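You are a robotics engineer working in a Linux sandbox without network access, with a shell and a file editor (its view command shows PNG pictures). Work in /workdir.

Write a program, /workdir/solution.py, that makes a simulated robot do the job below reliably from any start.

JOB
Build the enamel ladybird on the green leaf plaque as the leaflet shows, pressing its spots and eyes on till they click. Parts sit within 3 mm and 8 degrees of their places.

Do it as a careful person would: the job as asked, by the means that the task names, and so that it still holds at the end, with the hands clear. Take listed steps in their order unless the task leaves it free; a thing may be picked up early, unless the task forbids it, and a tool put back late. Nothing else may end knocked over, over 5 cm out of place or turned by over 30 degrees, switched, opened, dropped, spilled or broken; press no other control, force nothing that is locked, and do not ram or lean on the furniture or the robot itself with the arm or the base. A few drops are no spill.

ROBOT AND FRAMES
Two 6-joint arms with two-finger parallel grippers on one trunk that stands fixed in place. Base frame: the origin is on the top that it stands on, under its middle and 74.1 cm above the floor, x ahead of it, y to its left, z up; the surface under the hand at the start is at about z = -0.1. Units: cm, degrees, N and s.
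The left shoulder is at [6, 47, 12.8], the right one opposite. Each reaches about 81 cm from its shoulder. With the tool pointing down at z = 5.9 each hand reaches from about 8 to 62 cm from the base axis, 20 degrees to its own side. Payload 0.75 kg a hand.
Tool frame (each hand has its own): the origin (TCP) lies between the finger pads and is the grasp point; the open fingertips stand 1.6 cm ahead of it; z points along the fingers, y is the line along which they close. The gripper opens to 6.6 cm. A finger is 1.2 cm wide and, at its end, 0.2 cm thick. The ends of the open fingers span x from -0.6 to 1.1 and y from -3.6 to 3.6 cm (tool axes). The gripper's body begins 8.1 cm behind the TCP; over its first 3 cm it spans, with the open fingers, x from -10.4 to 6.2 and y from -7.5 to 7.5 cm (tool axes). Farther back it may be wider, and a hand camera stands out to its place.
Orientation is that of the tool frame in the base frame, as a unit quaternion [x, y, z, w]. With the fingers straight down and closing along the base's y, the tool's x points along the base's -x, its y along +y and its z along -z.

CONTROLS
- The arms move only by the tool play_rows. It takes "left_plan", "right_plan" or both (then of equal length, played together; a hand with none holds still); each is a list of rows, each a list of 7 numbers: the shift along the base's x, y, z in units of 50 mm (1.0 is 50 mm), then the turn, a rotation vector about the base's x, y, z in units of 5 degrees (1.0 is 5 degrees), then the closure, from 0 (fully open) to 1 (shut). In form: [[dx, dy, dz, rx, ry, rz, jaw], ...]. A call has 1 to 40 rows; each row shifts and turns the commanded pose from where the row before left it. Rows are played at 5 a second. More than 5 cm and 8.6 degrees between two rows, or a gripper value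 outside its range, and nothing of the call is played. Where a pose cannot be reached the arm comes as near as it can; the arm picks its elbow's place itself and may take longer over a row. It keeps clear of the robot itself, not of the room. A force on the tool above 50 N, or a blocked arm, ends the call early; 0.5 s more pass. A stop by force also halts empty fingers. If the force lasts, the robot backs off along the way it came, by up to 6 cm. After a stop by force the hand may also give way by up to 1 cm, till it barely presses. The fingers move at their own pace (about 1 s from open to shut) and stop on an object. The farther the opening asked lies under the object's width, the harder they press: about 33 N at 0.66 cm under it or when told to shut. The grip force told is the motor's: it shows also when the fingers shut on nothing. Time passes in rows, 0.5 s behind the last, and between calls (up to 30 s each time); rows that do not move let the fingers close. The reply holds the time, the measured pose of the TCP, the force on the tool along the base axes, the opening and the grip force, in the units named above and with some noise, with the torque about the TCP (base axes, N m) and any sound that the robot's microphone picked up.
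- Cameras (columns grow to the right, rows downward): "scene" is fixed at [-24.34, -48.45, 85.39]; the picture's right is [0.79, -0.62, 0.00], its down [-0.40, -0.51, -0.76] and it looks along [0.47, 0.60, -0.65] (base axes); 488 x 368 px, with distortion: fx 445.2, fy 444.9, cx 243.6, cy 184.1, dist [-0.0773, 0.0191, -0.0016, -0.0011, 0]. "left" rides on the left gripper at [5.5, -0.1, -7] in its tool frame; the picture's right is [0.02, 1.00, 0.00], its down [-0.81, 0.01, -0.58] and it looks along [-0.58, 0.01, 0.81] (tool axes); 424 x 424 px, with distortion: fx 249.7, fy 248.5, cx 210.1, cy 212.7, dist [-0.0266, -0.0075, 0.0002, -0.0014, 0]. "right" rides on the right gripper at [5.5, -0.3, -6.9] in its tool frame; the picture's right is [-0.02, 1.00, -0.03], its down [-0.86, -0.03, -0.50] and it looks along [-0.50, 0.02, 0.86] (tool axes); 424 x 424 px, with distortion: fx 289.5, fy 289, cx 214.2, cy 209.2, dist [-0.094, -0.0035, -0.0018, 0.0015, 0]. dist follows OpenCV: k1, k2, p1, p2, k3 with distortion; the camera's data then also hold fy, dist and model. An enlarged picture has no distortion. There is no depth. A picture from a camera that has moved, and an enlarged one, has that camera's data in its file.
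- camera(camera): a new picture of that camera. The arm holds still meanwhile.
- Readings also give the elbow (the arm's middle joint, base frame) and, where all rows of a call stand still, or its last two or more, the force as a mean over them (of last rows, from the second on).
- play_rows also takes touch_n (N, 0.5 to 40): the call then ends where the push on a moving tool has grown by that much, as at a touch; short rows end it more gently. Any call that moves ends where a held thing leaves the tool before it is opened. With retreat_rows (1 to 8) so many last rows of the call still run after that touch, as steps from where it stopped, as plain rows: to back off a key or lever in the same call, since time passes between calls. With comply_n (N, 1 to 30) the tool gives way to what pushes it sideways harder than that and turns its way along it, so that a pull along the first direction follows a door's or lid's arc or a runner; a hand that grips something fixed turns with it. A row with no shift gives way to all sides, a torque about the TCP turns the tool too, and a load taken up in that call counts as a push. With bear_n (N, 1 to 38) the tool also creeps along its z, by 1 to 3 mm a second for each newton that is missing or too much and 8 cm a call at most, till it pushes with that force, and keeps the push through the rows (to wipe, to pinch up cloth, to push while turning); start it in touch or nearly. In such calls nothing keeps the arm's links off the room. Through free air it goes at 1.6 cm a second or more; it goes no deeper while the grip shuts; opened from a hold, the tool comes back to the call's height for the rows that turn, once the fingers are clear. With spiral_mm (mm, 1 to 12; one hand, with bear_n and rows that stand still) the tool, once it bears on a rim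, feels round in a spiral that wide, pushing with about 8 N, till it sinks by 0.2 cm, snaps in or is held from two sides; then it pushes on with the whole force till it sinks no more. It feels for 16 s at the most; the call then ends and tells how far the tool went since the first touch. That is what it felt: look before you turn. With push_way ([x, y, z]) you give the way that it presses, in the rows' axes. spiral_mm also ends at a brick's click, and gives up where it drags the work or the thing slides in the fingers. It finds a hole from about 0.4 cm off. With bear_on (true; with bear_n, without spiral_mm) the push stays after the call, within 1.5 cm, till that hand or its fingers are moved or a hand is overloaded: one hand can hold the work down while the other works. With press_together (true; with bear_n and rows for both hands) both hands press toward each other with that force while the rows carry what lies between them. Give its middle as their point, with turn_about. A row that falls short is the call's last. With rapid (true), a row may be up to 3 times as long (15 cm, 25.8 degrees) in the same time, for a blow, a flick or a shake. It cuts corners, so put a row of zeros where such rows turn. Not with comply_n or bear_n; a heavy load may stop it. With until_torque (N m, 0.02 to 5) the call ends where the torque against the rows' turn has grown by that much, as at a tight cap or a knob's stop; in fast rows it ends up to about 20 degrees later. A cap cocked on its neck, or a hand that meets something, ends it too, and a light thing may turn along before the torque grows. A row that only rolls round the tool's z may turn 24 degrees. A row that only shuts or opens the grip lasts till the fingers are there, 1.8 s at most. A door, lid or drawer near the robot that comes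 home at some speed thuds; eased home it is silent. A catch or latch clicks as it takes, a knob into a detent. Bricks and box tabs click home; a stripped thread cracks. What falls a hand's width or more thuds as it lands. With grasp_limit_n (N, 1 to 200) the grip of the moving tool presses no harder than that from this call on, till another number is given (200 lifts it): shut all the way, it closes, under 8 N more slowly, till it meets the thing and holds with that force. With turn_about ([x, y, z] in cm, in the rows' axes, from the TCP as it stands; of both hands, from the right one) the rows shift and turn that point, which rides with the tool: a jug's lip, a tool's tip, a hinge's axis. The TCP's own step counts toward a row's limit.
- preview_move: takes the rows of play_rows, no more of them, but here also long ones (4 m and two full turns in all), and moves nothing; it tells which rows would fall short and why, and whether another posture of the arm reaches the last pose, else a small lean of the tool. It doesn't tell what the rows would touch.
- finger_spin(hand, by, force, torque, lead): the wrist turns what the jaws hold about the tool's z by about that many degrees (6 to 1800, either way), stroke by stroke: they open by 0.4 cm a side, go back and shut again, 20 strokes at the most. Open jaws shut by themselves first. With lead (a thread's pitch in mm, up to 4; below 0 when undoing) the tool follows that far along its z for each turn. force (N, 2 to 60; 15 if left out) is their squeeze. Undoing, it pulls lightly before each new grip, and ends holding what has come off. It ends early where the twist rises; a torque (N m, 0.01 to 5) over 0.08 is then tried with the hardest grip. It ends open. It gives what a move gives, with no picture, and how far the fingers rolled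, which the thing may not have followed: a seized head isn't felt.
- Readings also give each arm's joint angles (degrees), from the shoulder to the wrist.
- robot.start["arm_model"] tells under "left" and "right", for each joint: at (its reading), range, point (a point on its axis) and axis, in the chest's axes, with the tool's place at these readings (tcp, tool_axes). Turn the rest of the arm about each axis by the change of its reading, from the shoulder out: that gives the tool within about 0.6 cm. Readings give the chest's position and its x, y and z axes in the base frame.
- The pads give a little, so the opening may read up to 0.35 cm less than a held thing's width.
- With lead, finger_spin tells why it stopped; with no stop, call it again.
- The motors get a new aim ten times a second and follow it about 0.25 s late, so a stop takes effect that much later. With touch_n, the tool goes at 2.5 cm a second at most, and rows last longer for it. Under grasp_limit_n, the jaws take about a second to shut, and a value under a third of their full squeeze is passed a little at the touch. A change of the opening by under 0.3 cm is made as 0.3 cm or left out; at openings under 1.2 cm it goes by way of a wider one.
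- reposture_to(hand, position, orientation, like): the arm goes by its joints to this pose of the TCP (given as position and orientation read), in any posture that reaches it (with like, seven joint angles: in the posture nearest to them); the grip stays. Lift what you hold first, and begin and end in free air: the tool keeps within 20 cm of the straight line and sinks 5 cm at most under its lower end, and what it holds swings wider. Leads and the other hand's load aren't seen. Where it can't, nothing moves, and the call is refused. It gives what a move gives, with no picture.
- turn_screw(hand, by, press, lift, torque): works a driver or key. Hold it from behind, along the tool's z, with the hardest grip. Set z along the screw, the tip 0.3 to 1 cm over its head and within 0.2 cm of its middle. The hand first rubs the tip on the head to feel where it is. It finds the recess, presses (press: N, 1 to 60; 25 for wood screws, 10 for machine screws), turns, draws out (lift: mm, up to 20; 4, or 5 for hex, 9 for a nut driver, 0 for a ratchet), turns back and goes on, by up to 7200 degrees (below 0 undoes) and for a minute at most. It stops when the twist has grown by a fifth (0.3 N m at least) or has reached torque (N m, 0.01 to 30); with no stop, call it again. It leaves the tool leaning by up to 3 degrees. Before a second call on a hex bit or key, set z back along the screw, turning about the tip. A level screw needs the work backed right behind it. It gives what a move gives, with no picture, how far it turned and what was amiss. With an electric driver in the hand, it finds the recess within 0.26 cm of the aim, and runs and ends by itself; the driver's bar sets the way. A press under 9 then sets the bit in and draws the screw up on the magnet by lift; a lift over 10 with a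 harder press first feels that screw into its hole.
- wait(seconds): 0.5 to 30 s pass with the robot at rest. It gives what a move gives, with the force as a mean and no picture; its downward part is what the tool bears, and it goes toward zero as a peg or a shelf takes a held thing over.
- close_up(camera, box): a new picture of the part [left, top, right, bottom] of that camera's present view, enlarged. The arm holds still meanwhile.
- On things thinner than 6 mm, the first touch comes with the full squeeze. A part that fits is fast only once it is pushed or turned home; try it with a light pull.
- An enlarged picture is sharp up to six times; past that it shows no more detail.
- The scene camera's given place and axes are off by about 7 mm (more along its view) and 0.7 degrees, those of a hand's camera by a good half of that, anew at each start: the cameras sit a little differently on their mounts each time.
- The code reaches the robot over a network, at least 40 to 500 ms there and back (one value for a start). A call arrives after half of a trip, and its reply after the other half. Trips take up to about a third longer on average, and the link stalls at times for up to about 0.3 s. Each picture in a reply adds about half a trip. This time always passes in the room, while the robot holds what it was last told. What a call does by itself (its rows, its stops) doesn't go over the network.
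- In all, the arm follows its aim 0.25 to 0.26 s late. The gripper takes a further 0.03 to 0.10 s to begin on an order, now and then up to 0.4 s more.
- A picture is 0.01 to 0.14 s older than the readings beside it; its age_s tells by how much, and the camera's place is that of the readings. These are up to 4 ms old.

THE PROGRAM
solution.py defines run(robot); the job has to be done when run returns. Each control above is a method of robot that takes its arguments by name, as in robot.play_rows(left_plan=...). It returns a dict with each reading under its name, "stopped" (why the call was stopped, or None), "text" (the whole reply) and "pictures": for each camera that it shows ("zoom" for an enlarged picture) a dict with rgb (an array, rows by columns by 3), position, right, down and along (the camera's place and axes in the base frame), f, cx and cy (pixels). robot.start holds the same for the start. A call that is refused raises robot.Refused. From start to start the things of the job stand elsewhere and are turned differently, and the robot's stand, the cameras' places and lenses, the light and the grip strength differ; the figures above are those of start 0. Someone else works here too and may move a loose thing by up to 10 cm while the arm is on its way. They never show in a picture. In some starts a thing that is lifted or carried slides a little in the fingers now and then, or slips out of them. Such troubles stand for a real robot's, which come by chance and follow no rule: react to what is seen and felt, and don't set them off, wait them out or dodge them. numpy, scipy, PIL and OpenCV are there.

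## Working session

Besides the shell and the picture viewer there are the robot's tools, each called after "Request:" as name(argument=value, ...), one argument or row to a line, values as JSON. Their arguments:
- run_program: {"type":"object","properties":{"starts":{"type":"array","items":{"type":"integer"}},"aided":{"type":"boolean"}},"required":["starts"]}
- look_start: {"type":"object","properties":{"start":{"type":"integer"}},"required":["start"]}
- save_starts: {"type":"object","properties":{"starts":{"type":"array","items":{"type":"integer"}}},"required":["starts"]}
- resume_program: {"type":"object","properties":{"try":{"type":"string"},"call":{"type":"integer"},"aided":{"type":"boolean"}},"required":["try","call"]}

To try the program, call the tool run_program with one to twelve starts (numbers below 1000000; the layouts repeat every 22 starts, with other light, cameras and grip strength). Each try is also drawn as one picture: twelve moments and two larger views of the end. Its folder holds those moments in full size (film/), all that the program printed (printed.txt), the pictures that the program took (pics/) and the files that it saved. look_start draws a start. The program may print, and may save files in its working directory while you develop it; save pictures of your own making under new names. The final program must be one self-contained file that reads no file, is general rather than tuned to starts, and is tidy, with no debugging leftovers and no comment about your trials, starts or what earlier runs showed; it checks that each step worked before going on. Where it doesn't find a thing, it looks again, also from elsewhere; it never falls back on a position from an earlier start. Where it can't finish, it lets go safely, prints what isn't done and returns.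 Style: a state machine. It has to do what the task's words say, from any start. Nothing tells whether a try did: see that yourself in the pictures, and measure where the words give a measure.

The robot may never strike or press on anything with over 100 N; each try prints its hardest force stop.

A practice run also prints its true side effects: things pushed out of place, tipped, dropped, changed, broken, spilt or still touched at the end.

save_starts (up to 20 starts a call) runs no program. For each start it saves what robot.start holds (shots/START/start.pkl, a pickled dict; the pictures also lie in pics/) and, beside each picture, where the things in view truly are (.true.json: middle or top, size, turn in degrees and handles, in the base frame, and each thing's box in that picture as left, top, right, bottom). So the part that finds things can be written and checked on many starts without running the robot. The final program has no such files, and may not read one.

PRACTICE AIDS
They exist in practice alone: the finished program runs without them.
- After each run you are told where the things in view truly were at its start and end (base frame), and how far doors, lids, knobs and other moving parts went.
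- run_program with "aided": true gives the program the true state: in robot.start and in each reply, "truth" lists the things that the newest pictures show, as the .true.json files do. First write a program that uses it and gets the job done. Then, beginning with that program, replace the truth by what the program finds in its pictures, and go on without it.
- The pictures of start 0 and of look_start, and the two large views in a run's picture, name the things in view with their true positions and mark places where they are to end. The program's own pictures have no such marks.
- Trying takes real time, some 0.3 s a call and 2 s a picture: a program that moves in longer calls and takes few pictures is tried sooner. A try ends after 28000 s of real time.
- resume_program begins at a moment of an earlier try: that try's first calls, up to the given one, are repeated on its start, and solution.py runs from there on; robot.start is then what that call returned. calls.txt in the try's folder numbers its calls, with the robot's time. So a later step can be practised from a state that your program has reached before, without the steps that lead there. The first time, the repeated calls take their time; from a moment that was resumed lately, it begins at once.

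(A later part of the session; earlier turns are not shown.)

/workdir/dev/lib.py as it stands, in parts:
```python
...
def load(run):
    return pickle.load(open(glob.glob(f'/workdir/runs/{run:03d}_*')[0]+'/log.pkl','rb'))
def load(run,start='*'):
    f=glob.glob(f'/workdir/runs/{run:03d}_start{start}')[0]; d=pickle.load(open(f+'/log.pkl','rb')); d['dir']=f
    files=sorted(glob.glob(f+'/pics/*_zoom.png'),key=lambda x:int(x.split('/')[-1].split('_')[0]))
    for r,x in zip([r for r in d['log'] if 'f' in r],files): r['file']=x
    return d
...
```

View /workdir/view/ver36.png

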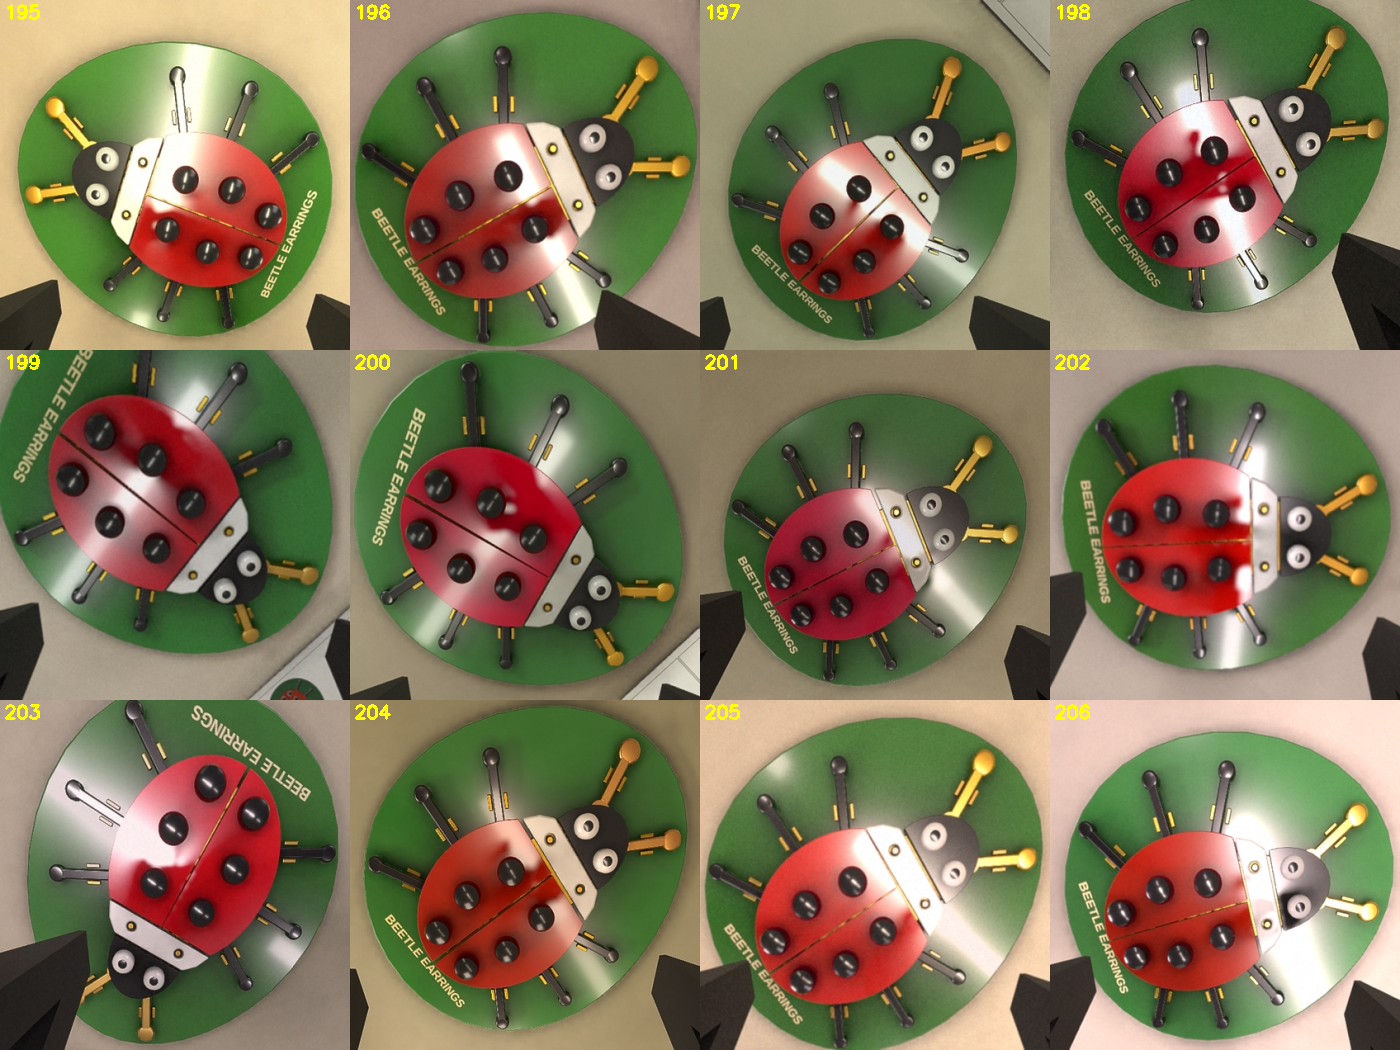

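View /workdir/view/dif36.png

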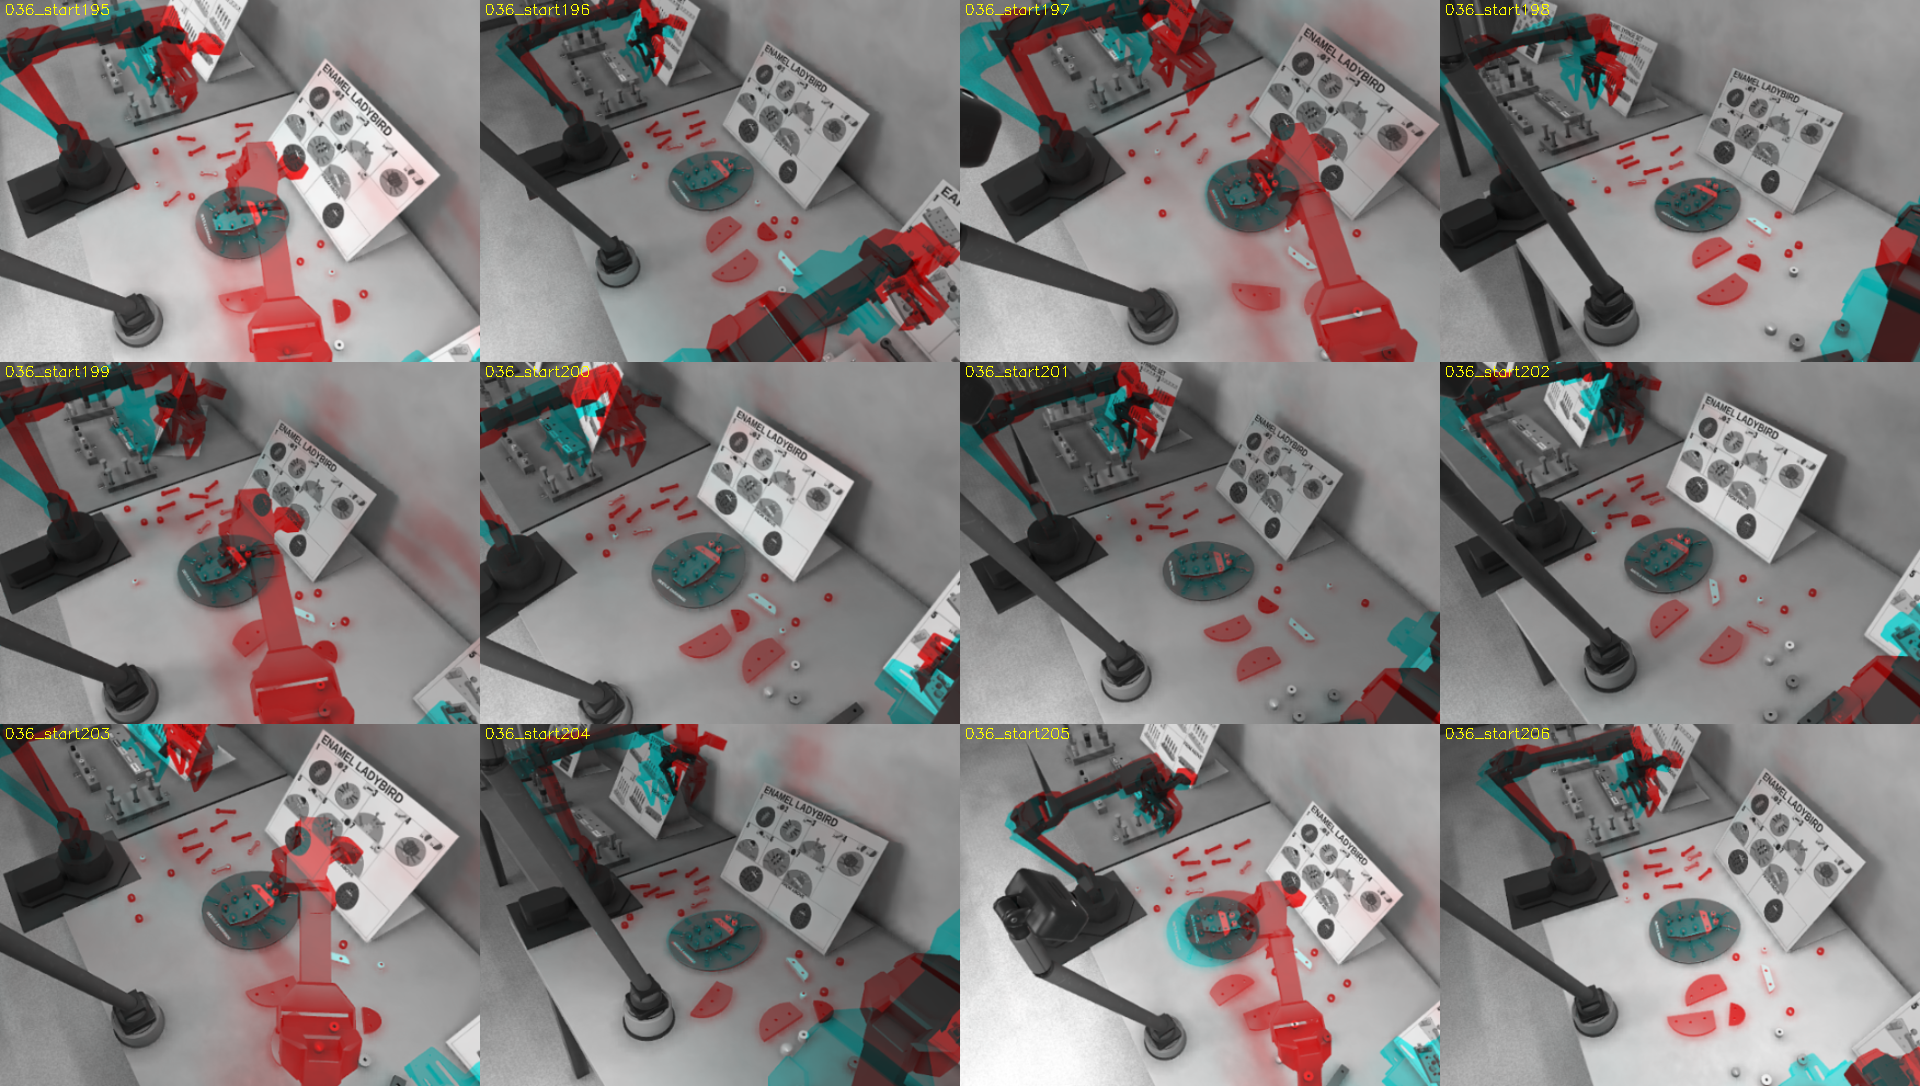

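View /workdir/view/s36.png

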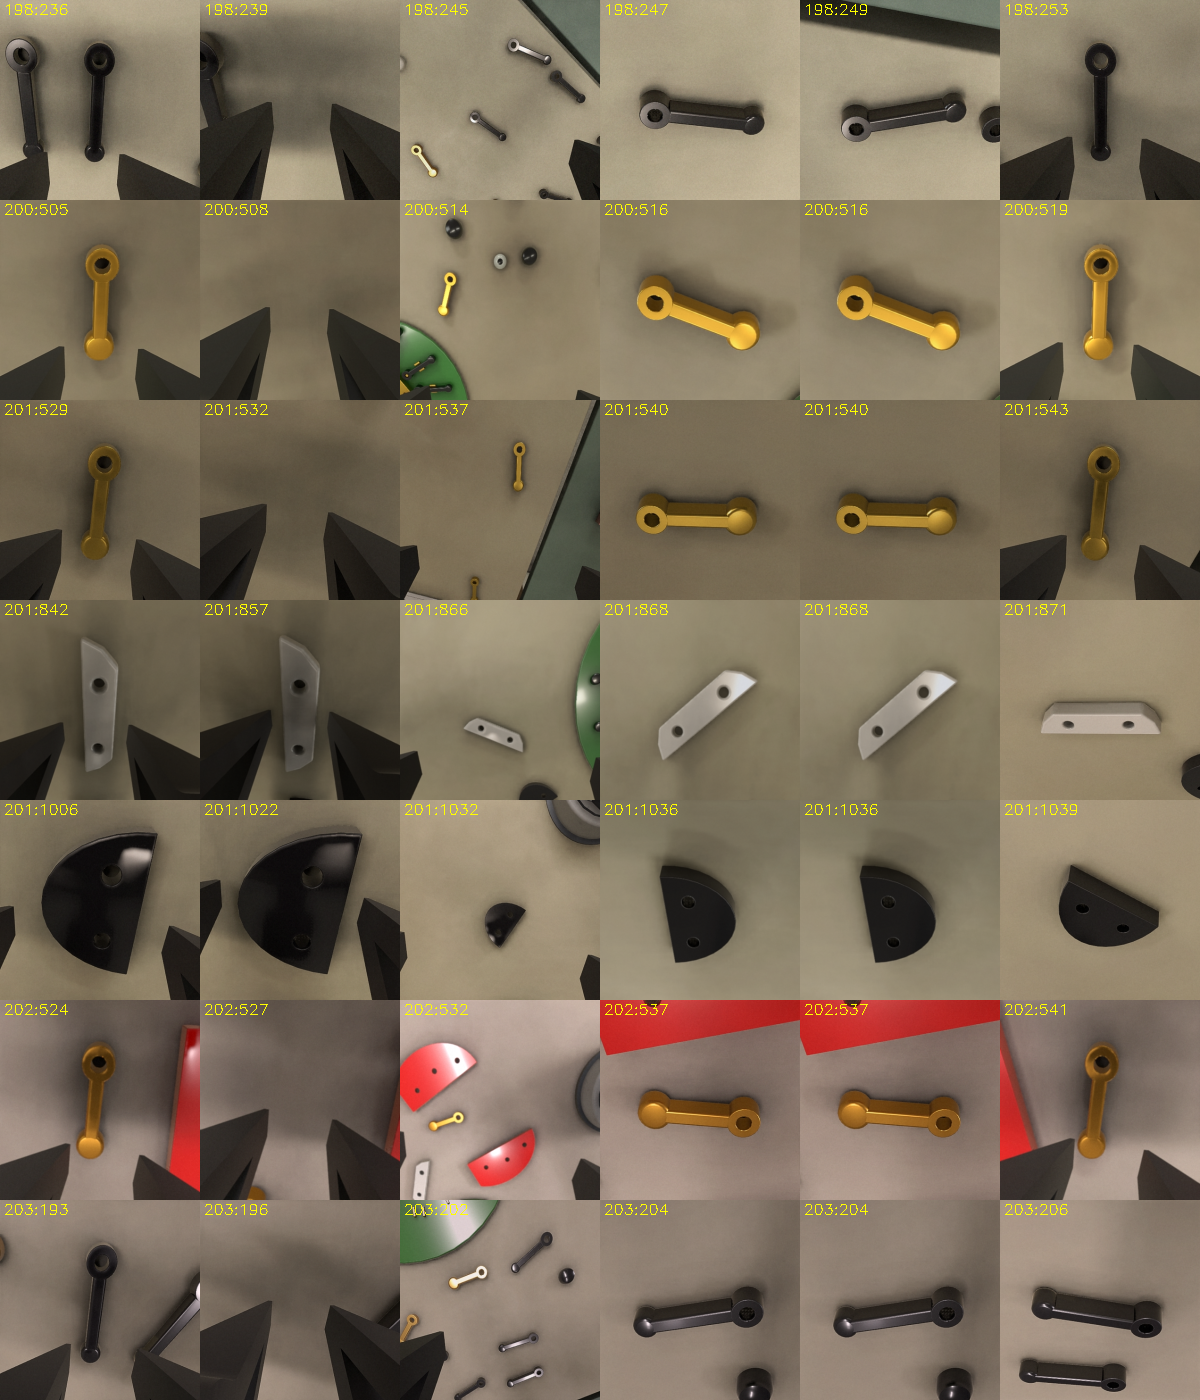

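```bash
cd /workdir && python - <<'EOF'
import glob,json,numpy as np,cv2
rows=[]
for st in (205,197):
    f=f'runs/036_start{st}'
    js=sorted(glob.glob(f+'/pics/*_zoom.json'),key=lambda x:int(x.split('/')[-1].split('_')[0]))
    z=np.array([json.load(open(j))['position'][2] for j in js]); first=np.argmax(z<13)
    hi=[i for i in range(first,len(z)) if z[i]>19]; print(st,[(js[i].split('/')[-1][:-10],z[i]) for i in hi])
    def tile(k):
        im=cv2.resize(cv2.imread(js[k][:-4]+'png'),(210,210),interpolation=cv2.INTER_AREA); cv2.putText(im,f'{st}:'+js[k].split('/')[-1][:-10]+f' z{z[k]:.0f}',(3,14),0,.5,(0,255,255),1); return im
    rows.append(np.hstack([tile(k) for k in hi]))
    if st==205:
        k=max(hi,key=lambda i:z[i])
        rows+= [np.hstack([tile(i) for i in range(k-11,k-4)]),np.hstack([tile(i) for i in range(k-4,k+3)])]
cv2.imwrite('view/m.png',np.vstack(rows))
EOF
```

```text
205 [('243', np.float64(28.36)), ('507', np.float64(33.1)), ('592', np.float64(33.88)), ('741', np.float64(33.98)), ('933', np.float64(33.73)), ('1414', np.float64(33.62)), ('1538', np.float64(33.28))]
197 [('517', np.float64(33.09)), ('579', np.float64(35.43)), ('681', np.float64(33.33)), ('858', np.float64(32.69)), ('1030', np.float64(33.51)), ('1460', np.float64(33.31)), ('1602', np.float64(33.36))]
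```

View /workdir/view/m.png

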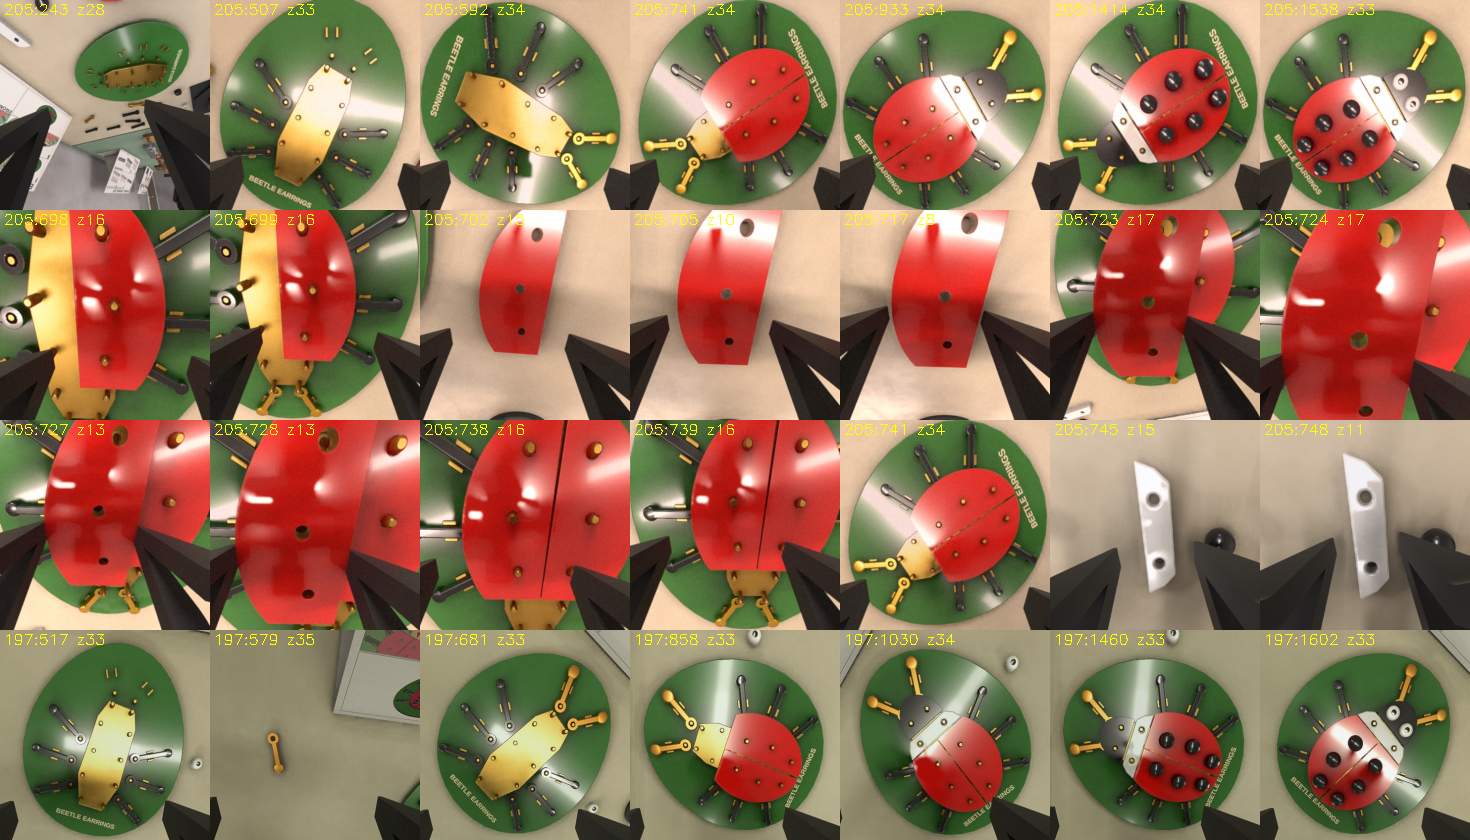

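```bash
cd /workdir && python - <<'EOF'
import glob,json,numpy as np,cv2
rows=[]
for st,n,spans in ((205,243,((-9,-3),(-3,3))),(197,579,((-4,2),))):
    f=f'runs/036_start{st}'
    js=sorted(glob.glob(f+'/pics/*_zoom.json'),key=lambda x:int(x.split('/')[-1].split('_')[0]))
    z=np.array([json.load(open(j))['position'][2] for j in js]); k=js.index(f+f'/pics/{n}_zoom.json')
    def tile(k):
        im=cv2.resize(cv2.imread(js[k][:-4]+'png'),(260,260),interpolation=cv2.INTER_AREA); cv2.putText(im,f'{st}:'+js[k].split('/')[-1][:-10]+f' z{z[k]:.1f}',(3,14),0,.5,(0,255,255),1); return im
    rows+=[np.hstack([tile(k+i) for i in range(*s)]) for s in spans]
cv2.imwrite('view/m.png',np.vstack(rows))
EOF
md5sum solution.py runs/036_start206/solution.py; grep -n "#" solution.py | grep -i "start\|trial\|run\b" 
```

```text
880f0e4ef4fb540732ab4598bd9d42ef  solution.py
880f0e4ef4fb540732ab4598bd9d42ef  runs/036_start206/solution.py
```

View /workdir/view/m.png

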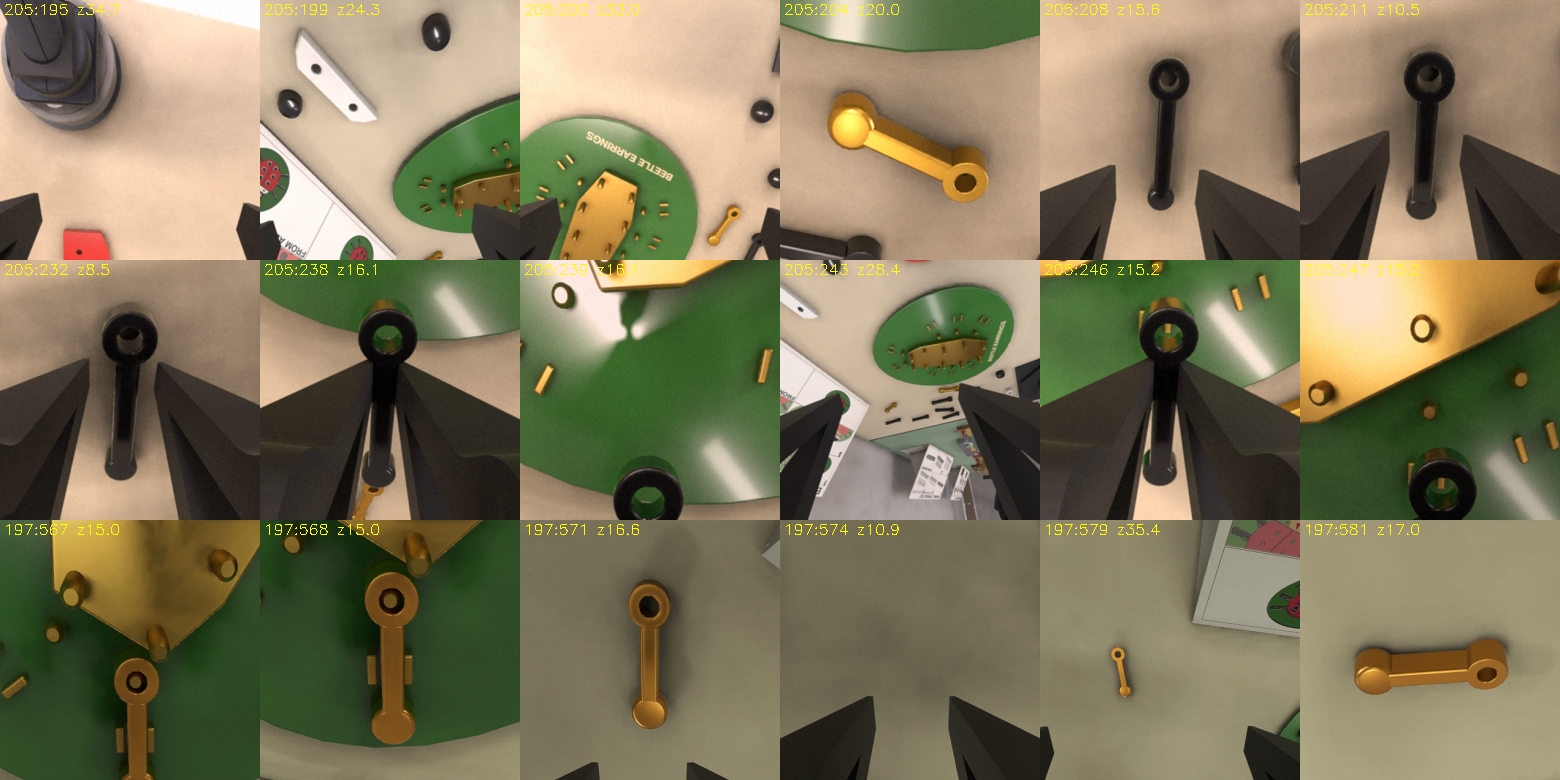

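```bash
cd /workdir && python - <<'EOF'
import glob,json,numpy as np,cv2
rows=[]
for f,n in (('runs/036_start201',866),('runs/036_start201',1032),('runs/033_start190',632)):
    js=sorted(glob.glob(f+'/pics/*_zoom.json'),key=lambda x:int(x.split('/')[-1].split('_')[0])); k=js.index(f+f'/pics/{n}_zoom.json')
    def tile(k):
        d=json.load(open(js[k])); P=np.array(d['position']); r=np.array(d['along'])+np.array(d['right'])*(212-d['cx'])/d['f']+np.array(d['down'])*(212-d['cy'])/d['f']; q=P+r*(0.3-P[2])/r[2]
        im=cv2.resize(cv2.imread(js[k][:-4]+'png'),(230,230),interpolation=cv2.INTER_AREA); t=f[-3:]+':'+js[k].split('/')[-1][:-10]+f' at {q[0]:.1f},{q[1]:.1f}'; print(t,P[2]); cv2.putText(im,t,(3,14),0,.5,(0,255,255),1); return im
    rows.append(np.hstack([tile(k+i) for i in range(-2,5)]))
cv2.imwrite('view/m.png',np.vstack(rows))
EOF
```

```text
201:842 at 38.2,-16.4 11.58
201:857 at 38.2,-16.5 9.58
201:866 at 24.3,-2.3 33.39
201:868 at 27.7,-4.1 24.8
201:871 at 26.5,-4.7 15.81
201:874 at 27.3,-6.1 20.17
201:878 at 26.6,-5.1 16.59
201:1006 at 15.1,-0.9 11.08
201:1022 at 15.1,-0.8 9.19
201:1032 at 14.4,-2.8 33.17
201:1036 at 17.1,0.4 19.87
201:1039 at 15.1,0.2 16.07
201:1042 at 16.0,-0.4 20.35
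201:1046 at 15.7,-0.7 15.22
190:610 at 28.1,-3.3 11.13
190:622 at 28.1,-3.1 9.11
190:632 at 28.0,-5.4 33.32
190:635 at 31.1,-4.5 19.86
190:639 at 28.0,-5.8 17.68
190:642 at 28.2,-6.4 20.22
190:645 at 29.6,-6.1 16.24
```

View /workdir/view/m.png

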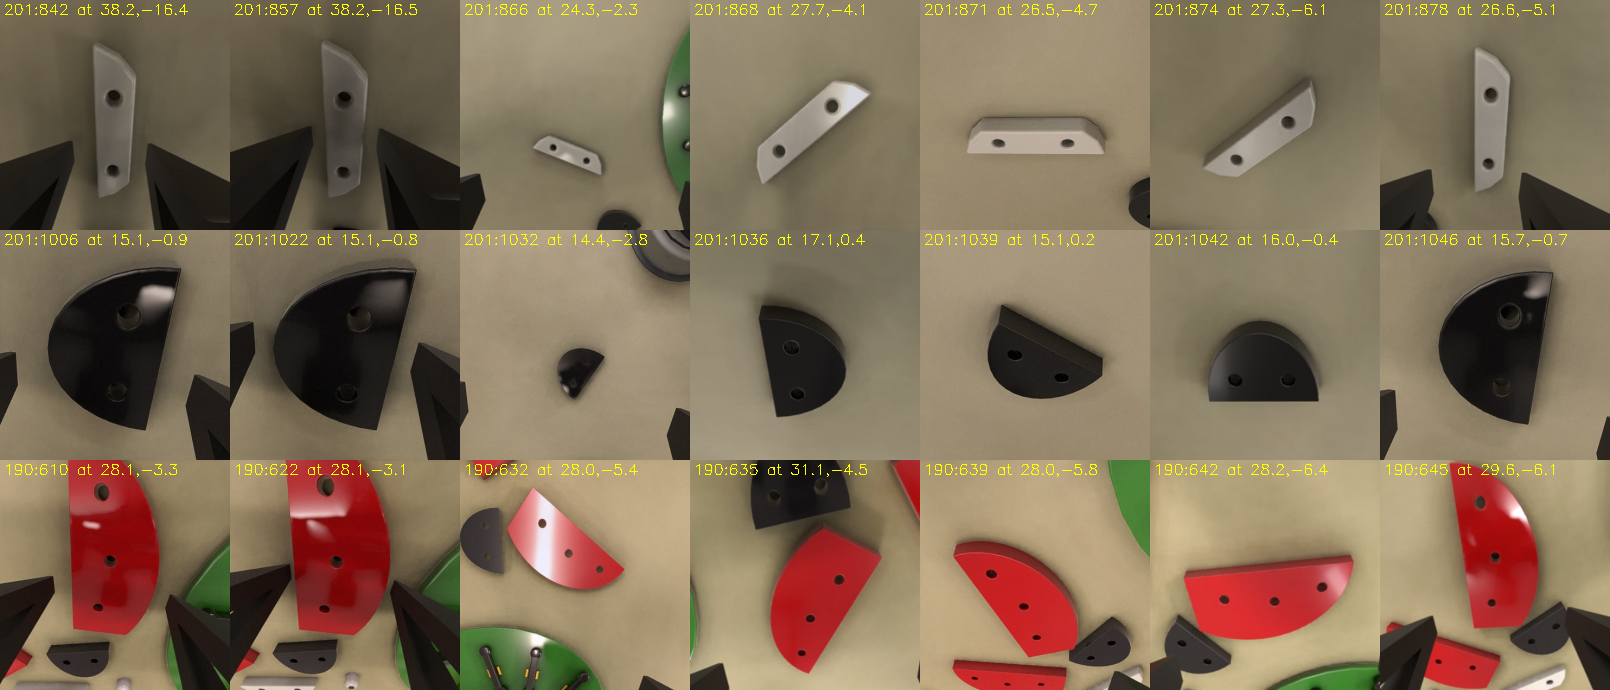

